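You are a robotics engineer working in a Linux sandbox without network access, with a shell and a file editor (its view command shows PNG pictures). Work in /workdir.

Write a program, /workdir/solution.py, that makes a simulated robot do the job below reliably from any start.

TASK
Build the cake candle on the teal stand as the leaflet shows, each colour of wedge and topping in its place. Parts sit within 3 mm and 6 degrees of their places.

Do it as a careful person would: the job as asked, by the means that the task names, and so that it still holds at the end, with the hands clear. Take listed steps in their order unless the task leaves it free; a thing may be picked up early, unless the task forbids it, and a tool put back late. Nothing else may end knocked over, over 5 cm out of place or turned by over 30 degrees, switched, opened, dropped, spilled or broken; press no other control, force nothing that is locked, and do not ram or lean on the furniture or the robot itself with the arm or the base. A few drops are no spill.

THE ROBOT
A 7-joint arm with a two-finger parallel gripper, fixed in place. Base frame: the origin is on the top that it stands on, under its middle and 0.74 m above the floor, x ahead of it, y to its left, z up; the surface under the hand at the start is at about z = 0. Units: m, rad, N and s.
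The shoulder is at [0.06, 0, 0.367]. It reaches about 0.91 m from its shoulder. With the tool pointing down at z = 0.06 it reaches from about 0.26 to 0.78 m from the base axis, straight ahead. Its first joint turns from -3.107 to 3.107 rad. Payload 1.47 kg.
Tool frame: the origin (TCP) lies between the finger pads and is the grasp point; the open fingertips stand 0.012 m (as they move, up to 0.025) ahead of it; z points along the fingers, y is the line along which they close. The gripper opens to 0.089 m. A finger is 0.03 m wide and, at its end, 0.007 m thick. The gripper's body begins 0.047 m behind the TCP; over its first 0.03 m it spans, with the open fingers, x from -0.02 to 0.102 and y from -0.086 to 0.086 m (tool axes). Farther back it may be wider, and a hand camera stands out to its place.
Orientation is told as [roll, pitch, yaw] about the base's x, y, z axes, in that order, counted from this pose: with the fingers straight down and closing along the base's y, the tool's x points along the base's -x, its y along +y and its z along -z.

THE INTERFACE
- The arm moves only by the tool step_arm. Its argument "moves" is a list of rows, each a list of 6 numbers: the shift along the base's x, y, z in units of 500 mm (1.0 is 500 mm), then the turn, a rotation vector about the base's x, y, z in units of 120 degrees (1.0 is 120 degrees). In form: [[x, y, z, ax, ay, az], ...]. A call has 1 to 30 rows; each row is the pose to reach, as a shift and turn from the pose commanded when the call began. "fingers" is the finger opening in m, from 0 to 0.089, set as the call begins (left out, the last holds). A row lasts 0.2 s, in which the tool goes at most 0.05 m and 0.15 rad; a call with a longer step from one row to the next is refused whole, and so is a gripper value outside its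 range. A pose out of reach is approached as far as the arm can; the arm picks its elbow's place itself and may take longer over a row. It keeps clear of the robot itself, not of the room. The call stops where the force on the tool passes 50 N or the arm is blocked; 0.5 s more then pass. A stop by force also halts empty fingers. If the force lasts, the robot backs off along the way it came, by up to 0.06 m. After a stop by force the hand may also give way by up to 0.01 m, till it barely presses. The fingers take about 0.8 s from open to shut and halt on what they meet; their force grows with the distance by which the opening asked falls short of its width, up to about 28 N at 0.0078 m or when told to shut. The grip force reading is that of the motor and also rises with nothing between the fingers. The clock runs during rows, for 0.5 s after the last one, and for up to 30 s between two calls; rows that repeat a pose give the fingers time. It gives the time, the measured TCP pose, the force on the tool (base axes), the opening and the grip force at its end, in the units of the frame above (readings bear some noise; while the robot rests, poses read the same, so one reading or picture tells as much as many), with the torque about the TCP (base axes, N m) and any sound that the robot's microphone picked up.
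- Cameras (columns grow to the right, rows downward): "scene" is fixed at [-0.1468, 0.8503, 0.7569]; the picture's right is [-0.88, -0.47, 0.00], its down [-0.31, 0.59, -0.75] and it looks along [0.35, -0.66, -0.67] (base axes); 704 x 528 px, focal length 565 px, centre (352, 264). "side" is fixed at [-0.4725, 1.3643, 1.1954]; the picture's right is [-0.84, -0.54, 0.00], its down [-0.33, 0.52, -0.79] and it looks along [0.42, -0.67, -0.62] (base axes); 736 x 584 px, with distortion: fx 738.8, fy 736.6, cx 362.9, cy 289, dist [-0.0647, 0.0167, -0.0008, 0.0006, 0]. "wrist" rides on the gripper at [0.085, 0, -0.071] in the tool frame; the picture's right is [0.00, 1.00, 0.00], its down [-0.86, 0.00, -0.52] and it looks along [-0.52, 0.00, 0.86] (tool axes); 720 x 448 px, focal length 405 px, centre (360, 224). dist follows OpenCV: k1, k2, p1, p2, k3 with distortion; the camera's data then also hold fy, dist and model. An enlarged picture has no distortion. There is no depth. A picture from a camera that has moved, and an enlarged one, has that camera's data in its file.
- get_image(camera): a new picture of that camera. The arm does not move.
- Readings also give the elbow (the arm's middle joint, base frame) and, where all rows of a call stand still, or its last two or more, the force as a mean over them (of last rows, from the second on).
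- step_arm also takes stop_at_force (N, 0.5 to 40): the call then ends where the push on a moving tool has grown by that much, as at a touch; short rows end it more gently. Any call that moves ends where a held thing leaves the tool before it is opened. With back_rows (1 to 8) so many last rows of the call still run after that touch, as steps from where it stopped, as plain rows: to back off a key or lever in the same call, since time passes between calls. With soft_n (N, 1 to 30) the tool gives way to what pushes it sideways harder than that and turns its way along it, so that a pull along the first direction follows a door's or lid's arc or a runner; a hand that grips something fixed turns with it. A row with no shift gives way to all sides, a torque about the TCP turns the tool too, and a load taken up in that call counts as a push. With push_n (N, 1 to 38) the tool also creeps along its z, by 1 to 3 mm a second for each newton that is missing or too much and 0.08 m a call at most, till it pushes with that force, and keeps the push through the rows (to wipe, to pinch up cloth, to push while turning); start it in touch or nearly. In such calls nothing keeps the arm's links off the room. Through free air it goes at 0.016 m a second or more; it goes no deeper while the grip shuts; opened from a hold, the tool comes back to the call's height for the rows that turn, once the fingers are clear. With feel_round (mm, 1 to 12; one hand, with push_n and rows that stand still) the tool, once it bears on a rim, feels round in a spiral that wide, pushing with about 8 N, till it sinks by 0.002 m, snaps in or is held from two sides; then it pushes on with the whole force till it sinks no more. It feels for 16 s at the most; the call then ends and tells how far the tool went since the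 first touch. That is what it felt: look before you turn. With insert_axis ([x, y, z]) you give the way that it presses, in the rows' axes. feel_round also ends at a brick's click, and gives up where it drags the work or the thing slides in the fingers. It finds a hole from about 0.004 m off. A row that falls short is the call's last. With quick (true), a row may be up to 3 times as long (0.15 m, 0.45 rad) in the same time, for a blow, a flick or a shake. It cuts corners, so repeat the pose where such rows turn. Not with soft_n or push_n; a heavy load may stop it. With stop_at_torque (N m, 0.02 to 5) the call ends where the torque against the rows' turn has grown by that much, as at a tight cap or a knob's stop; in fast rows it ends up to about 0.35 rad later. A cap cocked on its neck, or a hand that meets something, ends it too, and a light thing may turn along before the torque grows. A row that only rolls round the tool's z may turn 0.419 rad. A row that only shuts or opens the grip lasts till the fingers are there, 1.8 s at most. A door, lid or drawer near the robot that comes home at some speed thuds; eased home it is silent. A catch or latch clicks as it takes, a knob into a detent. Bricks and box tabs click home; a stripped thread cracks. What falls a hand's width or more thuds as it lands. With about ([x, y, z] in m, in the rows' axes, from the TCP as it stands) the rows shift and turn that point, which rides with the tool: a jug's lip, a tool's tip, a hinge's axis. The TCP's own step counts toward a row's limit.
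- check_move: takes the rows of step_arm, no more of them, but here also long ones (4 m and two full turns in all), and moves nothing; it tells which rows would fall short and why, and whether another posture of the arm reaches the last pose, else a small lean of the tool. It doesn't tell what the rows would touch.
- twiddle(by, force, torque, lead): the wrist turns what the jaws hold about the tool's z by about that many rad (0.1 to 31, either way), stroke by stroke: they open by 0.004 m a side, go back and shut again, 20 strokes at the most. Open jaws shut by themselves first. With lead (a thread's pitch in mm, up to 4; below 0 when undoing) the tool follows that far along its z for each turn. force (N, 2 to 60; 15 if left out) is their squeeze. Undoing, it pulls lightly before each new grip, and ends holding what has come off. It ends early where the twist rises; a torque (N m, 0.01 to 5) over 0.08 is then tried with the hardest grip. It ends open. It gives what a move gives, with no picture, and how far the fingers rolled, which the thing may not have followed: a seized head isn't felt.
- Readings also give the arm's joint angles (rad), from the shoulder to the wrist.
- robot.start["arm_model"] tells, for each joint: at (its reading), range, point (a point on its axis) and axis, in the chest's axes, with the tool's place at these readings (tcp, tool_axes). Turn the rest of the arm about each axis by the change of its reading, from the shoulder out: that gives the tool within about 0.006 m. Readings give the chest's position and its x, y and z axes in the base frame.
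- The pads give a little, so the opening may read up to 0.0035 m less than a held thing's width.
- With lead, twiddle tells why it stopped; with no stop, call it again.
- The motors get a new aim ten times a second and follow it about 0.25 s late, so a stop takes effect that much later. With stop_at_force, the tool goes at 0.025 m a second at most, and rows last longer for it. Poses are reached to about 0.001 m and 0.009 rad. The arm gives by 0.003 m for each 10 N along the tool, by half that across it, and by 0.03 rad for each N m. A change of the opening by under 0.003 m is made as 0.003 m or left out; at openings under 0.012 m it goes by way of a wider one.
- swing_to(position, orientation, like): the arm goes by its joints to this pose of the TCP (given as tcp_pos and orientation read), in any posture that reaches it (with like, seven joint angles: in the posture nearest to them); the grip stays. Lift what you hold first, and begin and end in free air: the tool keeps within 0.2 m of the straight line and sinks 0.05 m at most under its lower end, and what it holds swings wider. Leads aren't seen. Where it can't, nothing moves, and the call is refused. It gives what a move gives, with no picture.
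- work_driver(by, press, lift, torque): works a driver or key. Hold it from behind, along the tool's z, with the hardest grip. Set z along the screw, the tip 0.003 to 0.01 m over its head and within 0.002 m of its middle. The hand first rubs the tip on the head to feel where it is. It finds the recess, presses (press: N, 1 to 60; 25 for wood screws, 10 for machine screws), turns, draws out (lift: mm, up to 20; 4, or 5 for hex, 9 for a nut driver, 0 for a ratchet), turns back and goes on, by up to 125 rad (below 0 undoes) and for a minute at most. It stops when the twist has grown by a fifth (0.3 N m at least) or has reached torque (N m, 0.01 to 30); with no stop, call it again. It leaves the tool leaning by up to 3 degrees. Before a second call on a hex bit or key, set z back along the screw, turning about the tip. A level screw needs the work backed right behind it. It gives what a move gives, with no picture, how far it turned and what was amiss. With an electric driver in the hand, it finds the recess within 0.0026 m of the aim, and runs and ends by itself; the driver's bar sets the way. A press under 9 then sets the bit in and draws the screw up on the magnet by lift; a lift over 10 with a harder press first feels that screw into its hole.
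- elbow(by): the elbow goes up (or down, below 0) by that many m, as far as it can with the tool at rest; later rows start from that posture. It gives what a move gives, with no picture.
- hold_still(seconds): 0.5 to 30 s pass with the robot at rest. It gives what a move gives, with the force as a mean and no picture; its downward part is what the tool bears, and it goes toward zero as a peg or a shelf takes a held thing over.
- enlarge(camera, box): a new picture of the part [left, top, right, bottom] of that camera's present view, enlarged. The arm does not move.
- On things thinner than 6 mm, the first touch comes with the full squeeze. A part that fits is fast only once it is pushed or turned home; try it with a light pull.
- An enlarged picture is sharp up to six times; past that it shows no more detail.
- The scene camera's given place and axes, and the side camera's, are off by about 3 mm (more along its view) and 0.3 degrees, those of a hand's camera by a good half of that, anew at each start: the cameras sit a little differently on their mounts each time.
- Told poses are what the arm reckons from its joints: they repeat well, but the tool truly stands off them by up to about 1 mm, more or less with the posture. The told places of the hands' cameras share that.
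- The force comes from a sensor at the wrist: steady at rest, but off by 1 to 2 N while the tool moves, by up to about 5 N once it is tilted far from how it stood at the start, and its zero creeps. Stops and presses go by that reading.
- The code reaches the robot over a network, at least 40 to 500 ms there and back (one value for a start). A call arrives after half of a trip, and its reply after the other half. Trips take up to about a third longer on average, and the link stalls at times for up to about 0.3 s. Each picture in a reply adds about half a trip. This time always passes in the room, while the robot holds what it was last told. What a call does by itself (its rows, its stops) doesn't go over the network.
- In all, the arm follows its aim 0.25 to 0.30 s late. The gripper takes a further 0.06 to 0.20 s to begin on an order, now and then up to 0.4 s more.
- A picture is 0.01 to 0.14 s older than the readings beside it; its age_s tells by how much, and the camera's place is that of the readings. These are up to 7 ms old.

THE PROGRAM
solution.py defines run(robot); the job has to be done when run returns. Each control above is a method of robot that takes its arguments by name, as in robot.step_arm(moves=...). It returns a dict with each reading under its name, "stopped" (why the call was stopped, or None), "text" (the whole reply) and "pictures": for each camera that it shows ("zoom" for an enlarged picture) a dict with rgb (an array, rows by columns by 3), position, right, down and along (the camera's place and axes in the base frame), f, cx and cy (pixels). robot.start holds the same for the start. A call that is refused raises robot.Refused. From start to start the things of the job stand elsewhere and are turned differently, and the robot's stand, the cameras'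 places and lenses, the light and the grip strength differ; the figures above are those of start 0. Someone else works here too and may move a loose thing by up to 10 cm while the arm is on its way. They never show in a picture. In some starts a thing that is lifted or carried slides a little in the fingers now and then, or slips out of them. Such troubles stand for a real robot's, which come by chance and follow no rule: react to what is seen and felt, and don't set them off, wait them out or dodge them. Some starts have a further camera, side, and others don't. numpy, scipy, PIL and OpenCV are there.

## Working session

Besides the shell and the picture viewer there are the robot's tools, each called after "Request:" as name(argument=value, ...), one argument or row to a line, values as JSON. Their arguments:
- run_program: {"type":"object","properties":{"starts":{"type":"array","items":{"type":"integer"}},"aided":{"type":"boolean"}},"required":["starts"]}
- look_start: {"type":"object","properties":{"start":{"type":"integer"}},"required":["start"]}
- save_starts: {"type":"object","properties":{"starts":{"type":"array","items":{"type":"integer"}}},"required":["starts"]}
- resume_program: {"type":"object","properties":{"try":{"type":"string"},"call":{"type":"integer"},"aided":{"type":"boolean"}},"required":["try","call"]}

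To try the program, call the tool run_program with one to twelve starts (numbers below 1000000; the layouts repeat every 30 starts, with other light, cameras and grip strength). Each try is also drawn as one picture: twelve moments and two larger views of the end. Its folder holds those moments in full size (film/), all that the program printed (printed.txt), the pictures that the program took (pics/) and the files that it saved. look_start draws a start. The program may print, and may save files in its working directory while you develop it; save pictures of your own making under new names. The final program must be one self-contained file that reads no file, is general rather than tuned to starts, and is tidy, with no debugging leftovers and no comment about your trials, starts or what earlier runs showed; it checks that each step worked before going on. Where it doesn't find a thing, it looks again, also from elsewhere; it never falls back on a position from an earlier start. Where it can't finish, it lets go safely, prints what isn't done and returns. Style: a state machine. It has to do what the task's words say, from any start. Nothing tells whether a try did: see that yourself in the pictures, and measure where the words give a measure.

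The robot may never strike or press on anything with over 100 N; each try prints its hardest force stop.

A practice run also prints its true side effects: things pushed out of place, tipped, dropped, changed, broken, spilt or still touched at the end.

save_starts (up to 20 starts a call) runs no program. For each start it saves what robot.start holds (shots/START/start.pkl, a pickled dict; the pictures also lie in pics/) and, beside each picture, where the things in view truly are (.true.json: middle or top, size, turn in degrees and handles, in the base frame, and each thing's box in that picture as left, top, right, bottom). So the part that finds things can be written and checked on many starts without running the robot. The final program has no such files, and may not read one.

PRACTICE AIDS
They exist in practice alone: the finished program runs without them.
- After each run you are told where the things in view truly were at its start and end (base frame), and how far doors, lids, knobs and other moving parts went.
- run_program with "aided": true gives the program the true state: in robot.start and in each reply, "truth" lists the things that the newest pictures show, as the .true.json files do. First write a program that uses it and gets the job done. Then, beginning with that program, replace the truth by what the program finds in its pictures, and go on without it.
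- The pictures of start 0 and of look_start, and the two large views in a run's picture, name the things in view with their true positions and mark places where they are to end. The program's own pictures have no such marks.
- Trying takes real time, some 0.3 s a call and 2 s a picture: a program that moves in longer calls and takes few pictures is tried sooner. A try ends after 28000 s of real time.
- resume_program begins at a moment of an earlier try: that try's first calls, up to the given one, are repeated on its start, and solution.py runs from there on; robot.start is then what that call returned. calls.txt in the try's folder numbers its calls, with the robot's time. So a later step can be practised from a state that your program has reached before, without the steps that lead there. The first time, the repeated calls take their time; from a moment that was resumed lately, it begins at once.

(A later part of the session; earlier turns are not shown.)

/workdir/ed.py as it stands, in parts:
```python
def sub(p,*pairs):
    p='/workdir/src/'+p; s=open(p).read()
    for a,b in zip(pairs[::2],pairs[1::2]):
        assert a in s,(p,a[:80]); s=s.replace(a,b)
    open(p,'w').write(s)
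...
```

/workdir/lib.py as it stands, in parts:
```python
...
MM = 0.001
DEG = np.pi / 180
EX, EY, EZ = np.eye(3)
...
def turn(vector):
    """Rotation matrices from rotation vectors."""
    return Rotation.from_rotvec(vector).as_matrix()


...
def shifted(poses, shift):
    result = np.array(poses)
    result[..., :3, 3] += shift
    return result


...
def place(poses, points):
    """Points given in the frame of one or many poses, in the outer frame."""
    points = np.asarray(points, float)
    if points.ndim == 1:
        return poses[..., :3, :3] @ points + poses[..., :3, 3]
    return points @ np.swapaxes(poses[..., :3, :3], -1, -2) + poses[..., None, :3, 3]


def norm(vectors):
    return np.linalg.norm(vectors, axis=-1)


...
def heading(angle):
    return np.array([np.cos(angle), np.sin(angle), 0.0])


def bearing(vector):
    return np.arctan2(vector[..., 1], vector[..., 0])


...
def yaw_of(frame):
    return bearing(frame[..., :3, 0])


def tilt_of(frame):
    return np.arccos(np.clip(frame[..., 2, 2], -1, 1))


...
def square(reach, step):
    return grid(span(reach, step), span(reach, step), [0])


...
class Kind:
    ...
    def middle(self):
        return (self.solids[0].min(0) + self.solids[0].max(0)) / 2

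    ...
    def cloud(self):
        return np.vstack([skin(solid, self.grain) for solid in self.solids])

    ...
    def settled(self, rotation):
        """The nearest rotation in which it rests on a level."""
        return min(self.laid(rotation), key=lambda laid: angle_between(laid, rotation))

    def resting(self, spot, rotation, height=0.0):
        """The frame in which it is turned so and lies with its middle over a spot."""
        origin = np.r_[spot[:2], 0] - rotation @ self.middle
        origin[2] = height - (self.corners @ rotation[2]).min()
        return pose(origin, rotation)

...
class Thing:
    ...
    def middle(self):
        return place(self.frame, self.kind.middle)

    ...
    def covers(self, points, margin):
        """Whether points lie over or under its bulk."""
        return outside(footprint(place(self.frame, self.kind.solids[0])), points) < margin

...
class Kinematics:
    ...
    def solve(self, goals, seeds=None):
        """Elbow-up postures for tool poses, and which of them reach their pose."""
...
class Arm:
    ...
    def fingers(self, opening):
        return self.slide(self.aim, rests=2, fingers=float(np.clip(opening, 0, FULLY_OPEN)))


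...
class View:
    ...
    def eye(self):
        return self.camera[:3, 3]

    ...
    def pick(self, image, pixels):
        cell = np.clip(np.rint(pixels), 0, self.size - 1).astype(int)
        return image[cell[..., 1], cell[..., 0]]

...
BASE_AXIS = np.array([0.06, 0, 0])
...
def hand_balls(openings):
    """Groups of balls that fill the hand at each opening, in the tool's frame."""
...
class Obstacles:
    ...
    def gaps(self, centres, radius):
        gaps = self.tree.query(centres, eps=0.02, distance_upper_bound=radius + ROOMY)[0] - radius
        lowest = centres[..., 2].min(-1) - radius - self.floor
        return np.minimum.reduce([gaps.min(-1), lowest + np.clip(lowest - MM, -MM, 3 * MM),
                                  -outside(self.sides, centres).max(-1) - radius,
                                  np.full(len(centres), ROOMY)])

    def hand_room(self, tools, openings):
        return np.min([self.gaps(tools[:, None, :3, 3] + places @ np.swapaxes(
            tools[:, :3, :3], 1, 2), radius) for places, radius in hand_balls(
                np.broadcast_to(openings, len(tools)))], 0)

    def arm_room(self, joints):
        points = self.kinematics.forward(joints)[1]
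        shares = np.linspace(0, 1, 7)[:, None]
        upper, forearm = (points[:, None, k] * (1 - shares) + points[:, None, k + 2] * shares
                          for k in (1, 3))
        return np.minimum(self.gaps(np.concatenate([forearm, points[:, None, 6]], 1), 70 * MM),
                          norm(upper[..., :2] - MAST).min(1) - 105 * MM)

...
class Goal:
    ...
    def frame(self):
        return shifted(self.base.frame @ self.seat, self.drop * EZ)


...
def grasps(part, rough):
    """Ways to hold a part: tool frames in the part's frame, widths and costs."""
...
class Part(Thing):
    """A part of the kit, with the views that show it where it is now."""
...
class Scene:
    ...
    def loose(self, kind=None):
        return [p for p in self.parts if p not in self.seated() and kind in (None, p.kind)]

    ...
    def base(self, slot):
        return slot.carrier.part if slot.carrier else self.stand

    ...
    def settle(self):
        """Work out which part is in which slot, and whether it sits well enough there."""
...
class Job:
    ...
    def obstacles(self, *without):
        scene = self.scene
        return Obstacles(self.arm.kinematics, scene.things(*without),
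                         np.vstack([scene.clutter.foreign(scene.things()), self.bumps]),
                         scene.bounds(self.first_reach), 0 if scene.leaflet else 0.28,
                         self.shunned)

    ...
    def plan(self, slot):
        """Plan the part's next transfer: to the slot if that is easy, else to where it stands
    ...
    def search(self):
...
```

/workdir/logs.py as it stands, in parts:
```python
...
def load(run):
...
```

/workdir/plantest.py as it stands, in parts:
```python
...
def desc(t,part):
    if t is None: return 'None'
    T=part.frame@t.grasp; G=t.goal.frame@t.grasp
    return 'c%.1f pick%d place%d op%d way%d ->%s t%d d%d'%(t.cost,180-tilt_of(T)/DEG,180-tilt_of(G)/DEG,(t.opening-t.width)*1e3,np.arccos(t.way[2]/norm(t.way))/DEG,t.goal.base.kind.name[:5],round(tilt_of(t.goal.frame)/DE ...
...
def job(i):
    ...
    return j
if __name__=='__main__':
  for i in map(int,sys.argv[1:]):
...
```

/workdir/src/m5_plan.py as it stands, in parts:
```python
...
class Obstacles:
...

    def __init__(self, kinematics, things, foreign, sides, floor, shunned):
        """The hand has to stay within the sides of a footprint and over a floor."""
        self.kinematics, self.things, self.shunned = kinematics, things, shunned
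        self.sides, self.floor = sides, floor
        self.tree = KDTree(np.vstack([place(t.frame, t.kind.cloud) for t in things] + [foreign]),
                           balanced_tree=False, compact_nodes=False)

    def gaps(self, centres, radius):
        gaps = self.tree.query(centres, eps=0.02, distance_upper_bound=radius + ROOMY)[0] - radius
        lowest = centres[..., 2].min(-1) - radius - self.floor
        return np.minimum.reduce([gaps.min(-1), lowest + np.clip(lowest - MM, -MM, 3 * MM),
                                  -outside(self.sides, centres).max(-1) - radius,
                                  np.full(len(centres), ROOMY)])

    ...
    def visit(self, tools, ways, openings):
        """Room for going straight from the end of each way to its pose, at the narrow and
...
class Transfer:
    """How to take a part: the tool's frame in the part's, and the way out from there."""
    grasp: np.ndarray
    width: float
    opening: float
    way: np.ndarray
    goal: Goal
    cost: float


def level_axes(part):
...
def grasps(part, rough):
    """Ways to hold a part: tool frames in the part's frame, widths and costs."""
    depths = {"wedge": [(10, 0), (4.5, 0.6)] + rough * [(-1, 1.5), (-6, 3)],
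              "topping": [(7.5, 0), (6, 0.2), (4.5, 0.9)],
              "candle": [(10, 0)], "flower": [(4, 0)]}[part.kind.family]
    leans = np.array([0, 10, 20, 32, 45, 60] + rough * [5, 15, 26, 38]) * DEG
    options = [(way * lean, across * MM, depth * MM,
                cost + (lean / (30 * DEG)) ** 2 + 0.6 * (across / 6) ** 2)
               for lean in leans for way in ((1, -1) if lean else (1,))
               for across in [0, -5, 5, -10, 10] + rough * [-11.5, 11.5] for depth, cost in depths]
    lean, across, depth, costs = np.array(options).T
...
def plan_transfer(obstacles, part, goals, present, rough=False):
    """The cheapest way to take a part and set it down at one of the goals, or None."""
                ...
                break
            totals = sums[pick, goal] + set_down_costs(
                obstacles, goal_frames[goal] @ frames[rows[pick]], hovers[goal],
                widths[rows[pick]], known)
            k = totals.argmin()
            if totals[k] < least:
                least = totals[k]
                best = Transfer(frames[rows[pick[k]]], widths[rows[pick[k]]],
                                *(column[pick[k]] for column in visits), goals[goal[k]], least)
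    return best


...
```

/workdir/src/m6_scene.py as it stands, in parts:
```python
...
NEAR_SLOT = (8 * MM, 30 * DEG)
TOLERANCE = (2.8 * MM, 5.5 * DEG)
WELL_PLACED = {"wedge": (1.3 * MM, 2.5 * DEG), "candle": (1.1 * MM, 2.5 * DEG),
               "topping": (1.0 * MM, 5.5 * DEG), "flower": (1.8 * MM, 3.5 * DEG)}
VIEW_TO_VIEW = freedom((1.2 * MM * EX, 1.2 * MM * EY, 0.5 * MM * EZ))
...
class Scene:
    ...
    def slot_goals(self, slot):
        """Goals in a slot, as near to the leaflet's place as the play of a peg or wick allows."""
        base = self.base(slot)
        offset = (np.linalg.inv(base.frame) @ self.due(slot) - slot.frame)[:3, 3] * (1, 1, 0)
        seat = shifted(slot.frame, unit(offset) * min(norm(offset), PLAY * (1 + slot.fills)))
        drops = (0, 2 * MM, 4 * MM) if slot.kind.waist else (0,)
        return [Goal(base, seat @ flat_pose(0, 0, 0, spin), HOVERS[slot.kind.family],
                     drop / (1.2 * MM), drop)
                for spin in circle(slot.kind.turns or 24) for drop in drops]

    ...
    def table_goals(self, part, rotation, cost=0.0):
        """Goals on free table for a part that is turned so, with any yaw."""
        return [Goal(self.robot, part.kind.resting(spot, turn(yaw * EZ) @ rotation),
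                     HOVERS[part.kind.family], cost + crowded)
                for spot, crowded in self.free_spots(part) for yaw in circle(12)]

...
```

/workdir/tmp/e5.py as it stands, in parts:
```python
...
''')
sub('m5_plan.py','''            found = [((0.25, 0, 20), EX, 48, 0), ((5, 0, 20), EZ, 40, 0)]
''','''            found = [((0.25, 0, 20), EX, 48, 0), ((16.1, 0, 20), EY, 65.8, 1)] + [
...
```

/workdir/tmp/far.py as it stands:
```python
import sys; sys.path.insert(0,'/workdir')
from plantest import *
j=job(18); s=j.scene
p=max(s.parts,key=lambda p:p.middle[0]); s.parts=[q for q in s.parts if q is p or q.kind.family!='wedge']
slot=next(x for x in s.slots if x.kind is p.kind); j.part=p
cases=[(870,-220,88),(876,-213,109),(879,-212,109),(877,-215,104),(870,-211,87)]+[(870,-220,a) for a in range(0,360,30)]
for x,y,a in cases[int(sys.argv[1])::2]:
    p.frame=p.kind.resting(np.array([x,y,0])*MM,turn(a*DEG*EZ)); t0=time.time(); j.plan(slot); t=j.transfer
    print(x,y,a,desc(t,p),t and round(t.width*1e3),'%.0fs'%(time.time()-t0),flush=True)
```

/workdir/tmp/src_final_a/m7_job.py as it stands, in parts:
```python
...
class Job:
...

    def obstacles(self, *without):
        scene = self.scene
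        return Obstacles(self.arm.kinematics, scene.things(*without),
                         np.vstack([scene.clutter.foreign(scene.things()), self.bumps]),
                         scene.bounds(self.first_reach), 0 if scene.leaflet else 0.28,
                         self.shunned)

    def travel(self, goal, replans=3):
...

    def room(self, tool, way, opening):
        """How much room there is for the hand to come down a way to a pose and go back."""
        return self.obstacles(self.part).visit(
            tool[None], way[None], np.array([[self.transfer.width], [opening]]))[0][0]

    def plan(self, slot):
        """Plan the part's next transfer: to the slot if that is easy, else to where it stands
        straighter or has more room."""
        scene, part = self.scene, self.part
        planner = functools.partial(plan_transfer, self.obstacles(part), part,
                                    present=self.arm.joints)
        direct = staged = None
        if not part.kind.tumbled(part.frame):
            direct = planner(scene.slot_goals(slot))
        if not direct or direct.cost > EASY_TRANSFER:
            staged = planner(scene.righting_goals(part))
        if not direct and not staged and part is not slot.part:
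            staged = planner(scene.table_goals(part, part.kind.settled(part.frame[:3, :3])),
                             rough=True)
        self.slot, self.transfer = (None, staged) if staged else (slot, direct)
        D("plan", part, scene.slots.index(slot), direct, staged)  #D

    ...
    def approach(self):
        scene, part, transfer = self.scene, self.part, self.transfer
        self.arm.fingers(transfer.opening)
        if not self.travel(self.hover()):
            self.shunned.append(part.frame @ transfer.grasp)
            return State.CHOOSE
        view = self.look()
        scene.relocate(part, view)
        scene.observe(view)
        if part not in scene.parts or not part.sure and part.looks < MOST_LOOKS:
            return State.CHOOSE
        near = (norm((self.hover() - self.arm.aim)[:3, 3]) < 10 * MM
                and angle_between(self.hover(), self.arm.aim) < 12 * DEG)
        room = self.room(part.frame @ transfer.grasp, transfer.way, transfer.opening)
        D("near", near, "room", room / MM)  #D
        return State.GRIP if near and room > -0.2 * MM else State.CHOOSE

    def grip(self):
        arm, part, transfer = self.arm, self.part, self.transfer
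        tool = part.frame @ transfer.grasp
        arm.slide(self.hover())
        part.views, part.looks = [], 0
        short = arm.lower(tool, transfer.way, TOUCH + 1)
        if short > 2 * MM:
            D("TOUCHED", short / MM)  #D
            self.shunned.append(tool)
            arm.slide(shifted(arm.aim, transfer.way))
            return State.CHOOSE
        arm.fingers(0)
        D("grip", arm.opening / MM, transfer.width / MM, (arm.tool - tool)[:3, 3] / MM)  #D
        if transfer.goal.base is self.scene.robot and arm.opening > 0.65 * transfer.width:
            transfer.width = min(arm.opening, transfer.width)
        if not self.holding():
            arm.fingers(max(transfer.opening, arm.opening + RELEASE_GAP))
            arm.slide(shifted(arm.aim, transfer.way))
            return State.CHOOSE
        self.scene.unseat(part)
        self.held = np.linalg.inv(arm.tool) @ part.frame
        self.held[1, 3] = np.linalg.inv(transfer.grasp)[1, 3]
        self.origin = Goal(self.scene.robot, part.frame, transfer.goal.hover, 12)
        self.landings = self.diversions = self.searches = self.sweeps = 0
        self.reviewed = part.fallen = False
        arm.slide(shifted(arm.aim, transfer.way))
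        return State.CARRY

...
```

```bash
cd /workdir && cat > tmp/stats.py <<'E'
import sys; sys.path.insert(0,'/workdir')
from plantest import *
rows=[];loc=[]
for i in range(30):
    j=job(i); s=j.scene
    for p in s.parts:
        pts=place(p.frame,p.kind.cloud[::3])
        g=lambda t: KDTree(place(t.frame,t.kind.cloud)[:,:2]).query(pts[:,:2])[0].min()*1e3 if t else 999
        rows.append((i,p.kind.name,norm(p.middle[:2]-BASE_AXIS[:2])*1e3,g(s.leaflet),g(s.stand),g(s.robot),g(s.rack),min(g(q) for q in s.parts if q is not p),not p.upright))
        loc.append(place(np.linalg.inv(s.stand.frame),p.middle)[:2]*1e3)
    print(i,len(s.parts),np.round(s.stand.middle[:2]*1e3),round(yaw_of(s.stand.frame)/DEG),end=' | ')
print()
for c,n,sg in((2,'far',-1),(2,'near',1),(3,'leaflet',1),(4,'stand',1),(5,'robot',1),(6,'rack',1),(7,'part',1)):
    print(n,[(r[0],r[1][:4]+'*'*r[8],round(r[c])) for r in sorted(rows,key=lambda r:sg*r[c])[:12]])
loc=np.array(loc); print(np.percentile(loc,[0,2,10,50,90,98,100],axis=0).T.round())
print(sum(r[8] for r in rows),len(rows))
import matplotlib
E
python3 tmp/stats.py 2>&1 | tail -14
```

```text
far [(18, 'yell', 839), (19, 'cand', 835), (14, 'yell', 818), (3, 'cand', 812), (1, 'cand', 810), (21, 'blue', 806), (17, 'cand', 802), (28, 'pink', 798), (21, 'stra', 792), (11, 'brow', 790), (26, 'pink', 779), (22, 'pink', 779)]
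near [(11, 'blue', 131), (9, 'stra', 132), (0, 'flow', 133), (8, 'blue', 143), (5, 'brow', 145), (29, 'pink', 146), (14, 'flow', 148), (17, 'brow', 160), (7, 'pink', 166), (16, 'flow', 166), (11, 'brow', 168), (1, 'pink', 170)]
leaflet [(16, 'stra*', 0), (5, 'crea*', 0), (14, 'stra*', 0), (22, 'pink', 1), (1, 'blue', 4), (17, 'stra', 8), (10, 'yell', 11), (7, 'stra', 17), (23, 'blue', 20), (1, 'stra', 21), (24, 'crea', 23), (28, 'blue', 23)]
stand [(18, 'blue*', 0), (17, 'pink', 18), (17, 'yell', 20), (23, 'yell', 20), (3, 'stra*', 21), (21, 'stra', 26), (11, 'yell', 26), (20, 'crea', 26), (15, 'brow', 27), (2, 'yell', 28), (23, 'brow', 29), (22, 'stra', 30)]
robot [(17, 'flow', 9), (25, 'pink', 20), (0, 'brow', 23), (5, 'brow', 24), (17, 'brow', 24), (0, 'flow', 26), (1, 'pink', 26), (11, 'brow', 27), (11, 'pink', 29), (14, 'flow', 29), (11, 'blue', 31), (9, 'stra', 32)]
rack [(24, 'crea*', 2), (7, 'stra', 7), (4, 'stra', 9), (23, 'blue', 12), (6, 'crea', 14), (14, 'stra*', 15), (19, 'stra*', 16), (17, 'stra', 18), (23, 'yell', 19), (16, 'stra*', 19), (6, 'blue', 19), (1, 'stra*', 20)]
part [(19, 'stra*', 0), (19, 'stra', 0), (16, 'brow', 0), (10, 'blue*', 0), (10, 'blue', 0), (16, 'blue*', 1), (6, 'stra', 16), (6, 'blue*', 16), (28, 'crea', 21), (28, 'cand', 21), (20, 'stra', 23), (20, 'crea', 23)]
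[[-400. -341. -241.  122.  344.  416.  471.]
 [-255. -210. -154.   25.  194.  266.  323.]]
15 420
Traceback (most recent call last):
  File "/workdir/tmp/stats.py", line 17, in <module>
    import matplotlib
ModuleNotFoundError: No module named 'matplotlib'
```

```bash
cd /workdir && cat > synth.py <<'E'
"""synth.py a b step: planner on shuffled layouts"""
from plantest import *
def gap(p,t): return KDTree(place(t.frame,t.kind.cloud)[:,:2]).query(place(p.frame,p.kind.cloud[::3])[:,:2])[0].min() if t and not t.covers(p.middle,0) else (1 if not t else -1)
def synth(n):
    rng=np.random.default_rng(n); j=job(n%30); s=j.scene
    spots=[p.middle for p in s.parts]; kinds=[p.kind for p in s.parts]; rng.shuffle(kinds); s.parts=[]
    for spot,kind in zip(spots,kinds):
        lying=kind.waist and rng.random()<.085
        for k in range(400):
            R=turn(rng.uniform(0,6.283)*EZ)@(turn(kind.rests[rng.integers(len(kind.rests))]) if lying else np.eye(3))
            p=Part(kind,kind.resting(spot+np.r_[rng.normal(0,.02+k*.0005,2),0],R)); r=norm(p.middle[:2]-BASE_AXIS[:2])
            need=(0.002,)*5 if lying else (.008,.018,.009,.007,.018)
            if .13<r<.84 and place(np.linalg.inv(s.stand.frame),p.middle)[1]<.33 and all(gap(p,t)>g for t,g in zip((s.leaflet,s.stand,s.robot,s.rack),need)) and all(gap(p,q)>need[4] for q in s.parts): break
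        s.parts.append(p)
    return j
def about(j,p):
    s=j.scene; return '%s#%d t%d r%d gaps L%d S%d B%d R%d P%d'%(p.kind.name[:5],s.parts.index(p),round(tilt_of(p.frame)/DEG),norm(p.middle[:2]-BASE_AXIS[:2])*1e3,*[min(gap(p,t),.999)*1e3 for t in (s.leaflet,s.stand,s.robot,s.rack)],min(gap(p,q) for q in s.parts if q is not p)*1e3)
def play(n):
    j=synth(n); s=j.scene; out=[]; t00=time.time()
    for _ in range(45):
        s.settle(); slots=[x for x in s.slots if not x.done and s.base(x) and any(p.tries<6 for p in s.loose(x.kind))]
        if not slots: break
        step=min(x.step for x in slots); pairs=[(x,p) for x in slots if x.step==step for p in s.loose(x.kind) if p.tries<6]
        slot,p=min(pairs,key=lambda q:(q[1].tries//3,q[1].upright)); j.part=p; p.tries+=1; t0=time.time(); j.plan(slot); t=j.transfer
        if t is None or t.cost>12 or (t.goal.base is s.robot and p.upright): out.append('%s: %s %.0fs'%(about(j,p),desc(t,p),time.time()-t0))
        if t: p.frame=t.goal.base.frame@t.goal.seat
        else: p.tries+=3
    print(n,'ALL' if all(x.done for x in s.slots) else 'FAIL','%.0fs'%(time.time()-t00),'\n     '.join(out),flush=True)
if __name__=='__main__':
    for n in range(*map(int,sys.argv[1:4])): play(n)
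E
export OMP_NUM_THREADS=1; (timeout 1700 python3 synth.py 0 120 2 > tmp/s0.txt 2>&1 & timeout 1700 python3 synth.py 1 120 2 > tmp/s1.txt 2>&1; wait); cat tmp/s0.txt tmp/s1.txt | grep -c ALL
```

```text
Still running in the background as job /tmp/bash_jobs.1000/d64041c2dc6c (pid 11467).
```

```bash
cd /workdir && cat tmp/s0.txt tmp/s1.txt | grep -c ALL; cat tmp/s0.txt tmp/s1.txt | grep -c FAIL; cat tmp/s0.txt tmp/s1.txt | grep -vE '^[0-9]+ ALL [0-9]+s $' | uniq | cut -c1-140
```

```text
118
2
0 ALL 14s yello#7 t0 r532 gaps L8 S153 B316 R224 P83: c0.6 pick0 place0 op16 way0 ->robot t0 d0 2s
8 ALL 17s yello#10 t0 r229 gaps L224 S174 B47 R99 P38: c0.9 pick15 place15 op16 way0 ->robot t0 d0 2s
     yello#13 t0 r223 gaps L201 S80 B68 R101 P35: c0.7 pick9 place9 op16 way0 ->robot t0 d0 2s
16 ALL 10s yello#7 t0 r447 gaps L21 S249 B318 R28 P26: c0.7 pick0 place0 op16 way0 ->robot t0 d0 1s
24 ALL 16s yello#8 t0 r603 gaps L35 S93 B492 R159 P102: c0.4 pick0 place0 op16 way0 ->robot t0 d0 2s
28 ALL 14s brown#11 t0 r546 gaps L16 S303 B406 R116 P71: c1.0 pick9 place9 op16 way0 ->robot t0 d0 1s
30 ALL 12s yello#11 t0 r218 gaps L169 S21 B98 R81 P31: c1.7 pick4 place4 op16 way63 ->robot t0 d0 2s
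34 ALL 18s yello#6 t0 r208 gaps L344 S108 B74 R256 P23: c0.9 pick15 place15 op16 way0 ->robot t0 d0 2s
36 ALL 11s brown#0 t0 r791 gaps L329 S272 B553 R447 P140: c1.7 pick26 place26 op16 way0 ->robot t0 d0 2s
     yello#2 t0 r276 gaps L268 S78 B26 R182 P58: c0.5 pick0 place0 op16 way0 ->robot t0 d0 1s
48 FAIL 66s yello#7 t0 r645 gaps L216 S93 B475 R134 P31: c0.5 pick0 place0 op16 way0 ->robot t0 d0 1s
     straw#10 t0 r838 gaps L64 S291 B722 R64 P164: None 27s
     straw#10 t0 r838 gaps L64 S291 B722 R64 P301: None 30s
56 ALL 10s yello#13 t0 r188 gaps L266 S282 B61 R134 P153: c1.4 pick15 place15 op16 way14 ->robot t0 d0 1s
70 ALL 17s yello#4 t0 r729 gaps L14 S209 B604 R257 P169: c1.2 pick4 place4 op16 way0 ->robot t0 d0 2s
72 ALL 21s pink #13 t0 r185 gaps L308 S167 B30 R220 P89: c1.9 pick10 place10 op16 way63 ->robot t0 d0 2s
78 FAIL 82s pink #10 t0 r835 gaps L45 S267 B698 R56 P150: None 38s
     pink #10 t0 r835 gaps L45 S267 B698 R56 P150: None 37s
102 ALL 12s brown#0 t0 r821 gaps L151 S260 B645 R371 P118: c2.2 pick26 place26 op16 way0 ->robot t0 d0 2s
104 ALL 9s cream#11 t128 r497 gaps L52 S52 B340 R9 P62: c15.4 pick32 place66 op16 way0 ->robot t93 d0 1s
114 ALL 16s yello#9 t0 r502 gaps L14 S234 B345 R74 P140: c0.7 pick4 place4 op16 way0 ->robot t0 d0 1s
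     blueb#1 t127 r382 gaps L79 S93 B277 R9 P52: c14.8 pick9 place35 op6 way0 ->robot t82 d0 2s
1 ALL 16s pink #12 t0 r827 gaps L338 S304 B584 R470 P235: c2.3 pick32 place32 op16 way0 ->robot t0 d0 3s
     yello#5 t0 r453 gaps L11 S232 B307 R17 P110: c0.6 pick0 place0 op16 way0 ->robot t0 d0 2s
5 ALL 10s yello#7 t0 r394 gaps L55 S252 B228 R19 P29: c0.4 pick0 place0 op16 way0 ->robot t0 d0 1s
11 ALL 14s pink #2 t0 r163 gaps L270 S188 B19 R178 P41: c2.2 pick20 place20 op16 way63 ->robot t0 d0 2s
     brown#5 t0 r131 gaps L247 S285 B16 R105 P40: c2.7 pick32 place32 op16 way31 ->robot t0 d0 3s
13 ALL 12s yello#5 t0 r482 gaps L42 S296 B336 R96 P159: c0.8 pick9 place9 op16 way0 ->robot t0 d0 2s
     yello#8 t0 r768 gaps L159 S158 B516 R289 P39: c0.8 pick9 place9 op16 way0 ->robot t0 d0 1s
19 ALL 12s pink #13 t0 r186 gaps L252 S275 B71 R124 P73: c1.8 pick9 place9 op16 way63 ->robot t0 d0 2s
41 ALL 14s brown#2 t0 r161 gaps L264 S190 B31 R173 P39: c2.3 pick20 place20 op16 way63 ->robot t0 d0 2s
     yello#10 t0 r355 gaps L131 S19 B227 R48 P26: c0.5 pick0 place0 op16 way0 ->robot t0 d0 2s
45 ALL 10s yello#9 t0 r300 gaps L335 S122 B56 R246 P23: c0.6 pick0 place0 op16 way0 ->robot t0 d0 2s
47 ALL 21s yello#10 t0 r316 gaps L168 S42 B113 R80 P51: c0.5 pick0 place0 op16 way0 ->robot t0 d0 2s
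55 ALL 16s brown#9 t0 r543 gaps L15 S289 B421 R131 P180: c4.6 pick37 place37 op7 way0 ->robot t0 d0 2s
71 ALL 16s yello#2 t0 r163 gaps L288 S189 B25 R202 P62: c1.9 pick15 place15 op16 way63 ->robot t0 d0 2s
81 ALL 15s pink #11 t0 r826 gaps L271 S290 B661 R141 P59: c2.3 pick32 place32 op16 way0 ->robot t0 d0 3s
91 ALL 11s yello#12 t0 r797 gaps L290 S253 B549 R419 P151: c1.7 pick26 place26 op16 way0 ->robot t0 d0 2s
101 ALL 22s brown#5 t0 r155 gaps L228 S270 B34 R82 P48: c1.7 pick20 place20 op16 way20 ->robot t0 d0 2s
     yello#8 t0 r833 gaps L114 S274 B662 R370 P186: c2.3 pick32 place32 op16 way0 ->robot t0 d0 3s
109 ALL 12s brown#12 t0 r821 gaps L294 S235 B602 R407 P251: c2.7 pick32 place32 op16 way0 ->robot t0 d0 4s
113 ALL 12s yello#13 t0 r178 gaps L264 S230 B47 R148 P86: c1.1 pick20 place20 op16 way0 ->robot t0 d0 2s
119 ALL 23s yello#12 t0 r628 gaps L80 S98 B485 R201 P43: c0.5 pick0 place0 op16 way0 ->robot t0 d0 1s
```

```bash
cd /workdir && cat > tmp/why.py <<'E'
import sys; sys.path.insert(0,'/workdir')
from synth import *
def why(j,p):
    s=j.scene; ob=j.obstacles(p); F,W,C=grasps(p,True); T=p.frame@F
    q,good=ob.kinematics.solve(T); idx=np.flatnonzero(good); T,W,q=T[idx],W[idx],q[idx]
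    hr=ob.hand_room(T,W+7*MM); ar=ob.arm_room(q)
    G=np.array([ob.gaps(T[:,None,:3,3]+pl@np.swapaxes(T[:,:3,:3],1,2),r) for pl,r in hand_balls(W+7*MM)]+[ar])
    tot=G.min(0); print(about(j,p),'grasps',len(F),'ik',len(idx),'hand ok',(hr>0).sum(),'arm ok',(ar>0).sum(),'both',(tot>0).sum())
    for k in np.argsort(-tot)[:4]:
        up=[bool(ob.kinematics.solve(shifted(T[k:k+1],d),q[k:k+1])[1][0]) for d in (.065*EZ,-.065*T[k,:3,2])]
        print('   lean %d az %d w%d'%(180-tilt_of(T[k])/DEG,bearing(T[k,:3,2])/DEG,W[k]*1e3),(G[:,k]*1e3).round().astype(int).tolist(),up,q[k].round(1))
    G2=G[:5].min(0); k=np.flatnonzero(G2>0)
    if len(k): k=k[np.argmax(G[5:].min(0)[k])]; print('   best if arm thinner: lean %d az %d'%(180-tilt_of(T[k])/DEG,bearing(T[k,:3,2])/DEG),(G[:,k]*1e3).round().astype(int).tolist())
for n in (48,78):
    j=synth(n); p=j.scene.parts[10]; j.scene.parts=[p,j.scene.parts[0]]; why(j,p)
j=job(18); s=j.scene; p=max(s.parts,key=lambda p:p.middle[0]); s.parts=[q for q in s.parts if q is p or q.kind.family!='wedge']
for x,y,a in [(870,-220,88),(879,-212,109),(870,-211,87),(870,-220,30),(870,-220,150),(870,-220,270)]:
    p.frame=p.kind.resting(np.array([x,y,0])*MM,turn(a*DEG*EZ)); why(j,p)
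E
python3 tmp/why.py
```

```text
straw#0 t0 r838 gaps L64 S291 B722 R64 P395 grasps 19038 ik 787 hand ok 0 arm ok 414 both 0
   lean 45 az 11 w22 [12, 15, -2, 15, 15, 15, 15] [True, True] [-0.4  1.6  0.1  0.5  0.7  0.5 -1.2]
   lean 45 az 11 w22 [12, 15, -2, 15, 15, 15, 15] [True, True] [-0.4  1.6  0.1  0.5  0.7  0.5 -1.2]
   lean 45 az 11 w22 [8, 15, -3, 15, 15, 15, 15] [True, True] [-0.4  1.6  0.1  0.5  0.7  0.4 -1.2]
   lean 45 az 11 w22 [7, 15, -3, 15, 15, 15, 15] [True, True] [-0.4  1.6  0.1  0.5  0.7  0.4 -1.2]
pink #0 t0 r835 gaps L45 S267 B698 R56 P396 grasps 30660 ik 1851 hand ok 0 arm ok 978 both 0
   lean 33 az -17 w51 [15, 15, -5, -1, -4, 15, 10] [True, True] [-0.2  1.6 -0.   0.5 -0.1  0.5  0.4]
   lean 33 az -17 w51 [15, 15, -6, -2, -5, 15, 10] [True, True] [-0.2  1.5 -0.   0.6 -0.1  0.5  0.4]
   lean 33 az -17 w51 [15, 15, -5, -8, -4, 15, 11] [True, True] [-0.2  1.6 -0.   0.5 -0.1  0.5 -2.8]
   lean 45 az 7 w51 [-5, 10, -8, -4, 11, 15, 15] [True, True] [-0.3  1.6  0.2  0.7  0.8  0.3 -1. ]
yello#5 t0 r839 gaps L40 S270 B701 R55 P243 grasps 30660 ik 1755 hand ok 3 arm ok 1508 both 3
   lean 60 az 22 w55 [13, 15, 2, 9, 15, 15, 15] [True, True] [-0.4  1.6  0.2  0.5  1.2  0.6 -2. ]
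   lean 60 az 22 w55 [15, 15, 1, 14, 15, 15, 15] [True, True] [-0.4  1.6  0.2  0.5  1.2  0.6 -2. ]
   lean 60 az 22 w55 [15, 15, 1, 15, 15, 15, 15] [True, True] [-0.4  1.6  0.2  0.5  1.2  0.6 -2. ]
   lean 45 az 19 w55 [11, 15, 0, 15, 15, 15, 15] [True, True] [-0.4  1.6  0.1  0.5  0.8  0.6 -1.6]
   best if arm thinner: lean 60 az 22 [13, 15, 2, 9, 15, 15, 15]
yello#5 t0 r845 gaps L46 S276 B706 R69 P253 grasps 30660 ik 556 hand ok 0 arm ok 500 both 0
   lean 45 az 19 w48 [15, 15, -2, 0, 15, 15, 15] [True, True] [-0.4  1.6  0.1  0.5  0.8  0.6  1.8]
   lean 45 az 19 w48 [15, 15, -2, 15, 15, 15, 15] [True, True] [-0.4  1.6  0.1  0.5  0.8  0.6 -1.3]
   lean 45 az 19 w48 [15, 15, -3, 15, 15, 15, 15] [True, True] [-0.4  1.6  0.1  0.6  0.8  0.6 -1.3]
   lean 45 az 19 w48 [15, 15, -3, -1, 15, 15, 15] [True, True] [-0.4  1.6  0.1  0.5  0.8  0.6  1.8]
yello#5 t0 r837 gaps L33 S270 B700 R61 P248 grasps 30660 ik 1866 hand ok 0 arm ok 1564 both 0
   lean 45 az -3 w48 [15, 15, -7, -3, 12, 15, 15] [True, True] [-0.3  1.5  0.2  0.8  0.4  0.1 -0.7]
   lean 45 az -3 w48 [15, 15, -7, -3, 12, 15, 15] [True, True] [-0.3  1.5  0.2  0.8  0.4  0.1  2.4]
   lean 38 az -3 w47 [15, 15, -8, -3, 12, 15, 15] [True, True] [-0.3  1.4  0.1  0.8  0.3  0.3 -0.5]
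   lean 38 az -3 w47 [15, 15, -8, -2, 12, 15, 15] [True, True] [-0.3  1.4  0.1  0.8  0.3  0.3  2.6]
yello#5 t0 r839 gaps L45 S279 B710 R54 P241 grasps 30660 ik 970 hand ok 0 arm ok 672 both 0
   lean 33 az -15 w55 [15, 15, -4, -3, 2, 15, 15] [True, True] [-0.3  1.5 -0.   0.6 -0.   0.5 -2.8]
   lean 33 az -15 w55 [15, 15, -4, 3, 2, 15, 15] [True, True] [-0.3  1.5 -0.   0.6 -0.   0.5  0.3]
   lean 33 az -15 w55 [15, 15, -5, 2, 2, 15, 15] [True, True] [-0.3  1.5 -0.   0.6 -0.   0.4  0.3]
   lean 33 az -15 w55 [15, 15, -5, -4, 2, 15, 15] [True, True] [-0.3  1.5 -0.   0.6 -0.   0.4 -2.8]
yello#5 t0 r839 gaps L48 S276 B708 R43 P230 grasps 30660 ik 1022 hand ok 0 arm ok 682 both 0
   lean 33 az -15 w65 [15, 15, -7, -5, 0, 15, 15] [True, True] [-0.3  1.6 -0.   0.6 -0.   0.4 -2.8]
   lean 33 az -15 w65 [15, 15, -7, 1, 0, 15, 15] [True, True] [-0.3  1.5 -0.   0.6 -0.   0.4  0.3]
   lean 45 az 0 w57 [15, 15, -8, -1, 13, 15, 15] [True, True] [-0.3  1.5  0.2  0.8  0.5  0.2 -0.8]
   lean 45 az 0 w57 [15, 15, -8, -2, 13, 15, 15] [True, True] [-0.3  1.5  0.2  0.8  0.5  0.2  2.3]
yello#5 t0 r839 gaps L50 S274 B705 R45 P231 grasps 30660 ik 2048 hand ok 0 arm ok 1551 both 0
   lean 33 az -15 w55 [15, 15, -2, 5, 3, 15, 15] [True, True] [-0.3  1.6 -0.   0.5 -0.   0.5  0.3]
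   lean 33 az -15 w55 [15, 15, -2, -1, 3, 15, 15] [True, True] [-0.3  1.6 -0.   0.5 -0.   0.5 -2.8]
   lean 45 az 8 w48 [15, 15, -3, 1, 15, 15, 15] [True, True] [-0.3  1.6  0.1  0.5  0.7  0.4  2.3]
   lean 45 az 8 w48 [15, 15, -3, 15, 15, 15, 15] [True, True] [-0.3  1.6  0.1  0.5  0.7  0.4 -0.9]
```

```bash
cd /workdir && cat > tmp/resets.py <<'E'
import sys,glob,re,pickle; sys.path.insert(0,'/workdir')
from logs import *
from lib import _name
def exact(st):
    a=np.radians(st['yaw']); R=turn(a*EZ)[:2,:2]; c=R@(np.round(R.T@np.array(st['centre'][:2])/.01)*.01)
    return c if norm(c-st['centre'][:2])<.0008 else np.array(st['centre'][:2])
first=[];last=[]
for run in sorted(r[5:] for pre in sys.argv[1:] for r in glob.glob(f'runs/{pre}*')):
    P=[d for d in load(run) if d['cam']=='wrist']; st=next(t for d in P for t in d['truth'] if 'stand' in t['name']); c=exact(st)
    tr=open(f'runs/{run}/trace.txt').read().split('\n'); hist={}; slot=None; fills=[]
    for l in tr:
        m=re.search(r' plan <.*?> (\d+) (<.*?>|None) (<.*?>|None)$',l)
        if m: slot=int(m[1]) if m[3]=='None' else None
        if l.endswith('-- CHECK') and slot is not None and slot<12 and slot%2: fills.append((int(l.split()[0]),slot))
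    for n,slot in fills:
        d=next((d for d in P if d['n']>n),None); k=slot//2; a=np.radians(st['yaw']+60*k-90); h=heading(a)[:2]
        def err(R,z):
            T=[t for t in d['truth'] if norm(np.array(t['centre'][:2])-c-R*h)<.006 and (t['centre'][2]>.065)==z]
            return round(float(norm(np.array(T[0]['centre'][:2])-c-R*h)*1e3),1) if T else None
        hist.setdefault(slot,[]).append((err(.052,True),err(.0462,False)))
    print(run[4:],' | '.join(' '.join('%s(%s)'%e for e in v) for v in hist.values() if len(v)>1))
    first+=[v[0][0] for v in hist.values() if v[0][0] is not None]; last+=[v[-1][0] for v in hist.values() if v[-1][0] is not None]
for x in (first,last): print(len(x),'rms %.2f max %.1f'%(np.sqrt(np.mean(np.square(x))),max(x)),np.sort(x)[-6:])
E
python3 tmp/resets.py 024
```

```text
start240 2.2(1.8) 1.4(1.3) 1.0(1.3) | 1.4(0.9) 0.0(0.9)
start241 1.0(1.1) 2.2(1.5) 2.0(2.0) | 2.0(1.2) 1.0(1.2)
start242 2.2(1.2) 1.4(1.0) 1.0(1.0)
start243 1.0(0.4) 1.1(0.4) 0.3(0.4) | 1.1(0.5) 1.0(0.5) 1.0(0.5)
start244 1.5(0.2) 0.8(1.0) 0.8(0.2) | 1.1(0.4) 0.3(0.4)
start245 1.5(0.9) 0.6(0.9) | 1.8(1.3) 1.0(1.3) 1.8(1.7)
start252 1.3(1.4) 0.7(0.8) | 1.1(1.4) 0.6(0.5)
start258 
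42 rms 1.20 max 2.2 [1.5 1.6 1.8 2.  2.2 2.2]
42 rms 1.01 max 2.0 [1.4 1.4 1.4 1.6 1.8 2. ]
```

```bash
cd /workdir && python3 - <<'E'
from ed import *
sub('m6_scene.py','"topping": (1.0 * MM, 5.5 * DEG)','"topping": (1.8 * MM, 5.5 * DEG)',
 'TOLERANCE = (2.8 * MM, 5.5 * DEG)','TOLERANCE = (2.6 * MM, 5.5 * DEG)',
 '''        """Goals in a slot, as near to the leaflet's place as the play of a peg or wick allows."""
''','''        """Goals in a slot, as near to the leaflet's place as the play of a peg or wick allows;
        at each new try a little nearer, which draws the part that carries it along."""
''')
sub('m5_plan.py','rough * [(-1, 1.5), (-6, 3)]','rough * [(-1, 3), (-6, 5)]',
 '''    def __init__(self, kinematics, things, foreign, sides, floor, shunned):
        """The hand has to stay within the sides of a footprint and over a floor."""
        self.kinematics, self.things, self.shunned = kinematics, things, shunned
        self.sides, self.floor = sides, floor
''','''    def __init__(self, kinematics, things, foreign, sides, floor, shunned, slack):
        """The hand has to stay within the sides of a footprint and over a floor; the things
        count as smaller by the slack."""
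        self.kinematics, self.things, self.shunned = kinematics, things, shunned
        self.sides, self.floor, self.slack = sides, floor, slack
''',
 '''        return np.minimum.reduce([gaps.min(-1), lowest + np.clip(lowest - MM, -MM, 3 * MM),
''','''        return np.minimum.reduce([gaps.min(-1) + self.slack,
                                  lowest + np.clip(lowest - MM, -MM, 3 * MM),
''',
 '''    goal: Goal
    cost: float
''','''    goal: Goal
    cost: float
    slack: float
''',
 '''*(column[pick[k]] for column in visits), goals[goal[k]], least)
''','''*(column[pick[k]] for column in visits), goals[goal[k]], least,
                                obstacles.slack)
''')
sub('m7_job.py','def obstacles(self, *without):','def obstacles(self, *without, slack=0.0):',
 '''                         self.shunned)
''','''                         self.shunned, slack)
''',
 '''    def room(self, tool, way, opening):
''','''    def room(self, tool, way, opening, slack=0.0):
''',
 'return self.obstacles(self.part).visit(','return self.obstacles(self.part, slack=slack).visit(',
 'room = self.room(part.frame @ transfer.grasp, transfer.way, transfer.opening)','room = self.room(part.frame @ transfer.grasp, transfer.way, transfer.opening,\n                         transfer.slack)',
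 '''        straighter or has more room."""
''','''        straighter or has more room.  For a part that has defied several plans, the margins
        round the other things shrink."""
''',
 '''            staged = planner(scene.table_goals(part, part.kind.settled(part.frame[:3, :3])),
                             rough=True)
''','''            slack = max(part.tries // 3 - 1, 0) * 2 * MM
            staged = plan_transfer(self.obstacles(part, slack=slack), part,
                                   scene.table_goals(part, part.kind.settled(part.frame[:3, :3])),
                                   self.arm.joints, rough=True)
''',
 '''        arm.fingers(0)
''','''        arm.fingers(0)
        if arm.emptied:     # a part that turns between the closing fingers reads as lost
            arm.fingers(0)
''')
E
./build.sh; sed -i 's/t0=time.time(); j.plan(slot); t=j.transfer/t0=time.time(); p.tries=int(sys.argv[2]); j.plan(slot); t=j.transfer/' tmp/far.py
sed -i 's/p.tries<6/p.tries<15/g' synth.py
export OMP_NUM_THREADS=1; (timeout 560 python3 tmp/far.py 0 9 > tmp/f0.txt & timeout 560 python3 tmp/far.py 1 9 > tmp/f1.txt; wait); cat tmp/f0.txt tmp/f1.txt
```

```text
870 -220 88 c9.7 pick45 place45 op7 way0 ->robot t0 d0 56 30s
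879 -212 109 c13.7 pick45 place45 op6 way0 ->robot t0 d0 48 34s
870 -211 87 None None 68s
870 -220 30 None None 44s
870 -220 90 c12.8 pick45 place45 op6 way0 ->robot t0 d0 48 34s
870 -220 150 None None 46s
870 -220 210 c9.3 pick45 place45 op16 way0 ->robot t0 d0 64 18s
870 -220 270 c11.3 pick33 place33 op7 way0 ->robot t0 d0 56 35s
870 -220 330 c7.1 pick45 place45 op7 way0 ->robot t0 d0 58 12s
876 -213 109 c13.7 pick45 place45 op6 way0 ->robot t0 d0 48 33s
877 -215 104 c17.2 pick60 place60 op6 way0 ->robot t0 d0 48 39s
870 -220 0 None None 54s
870 -220 60 c9.2 pick38 place38 op16 way0 ->robot t0 d0 48 26s
870 -220 120 c11.6 pick45 place45 op16 way0 ->robot t0 d0 48 43s
870 -220 180 c7.3 pick33 place33 op16 way0 ->robot t0 d0 57 16s
870 -220 240 c9.3 pick38 place38 op16 way0 ->robot t0 d0 48 26s
870 -220 300 c8.8 pick38 place38 op16 way0 ->robot t0 d0 57 17s
```

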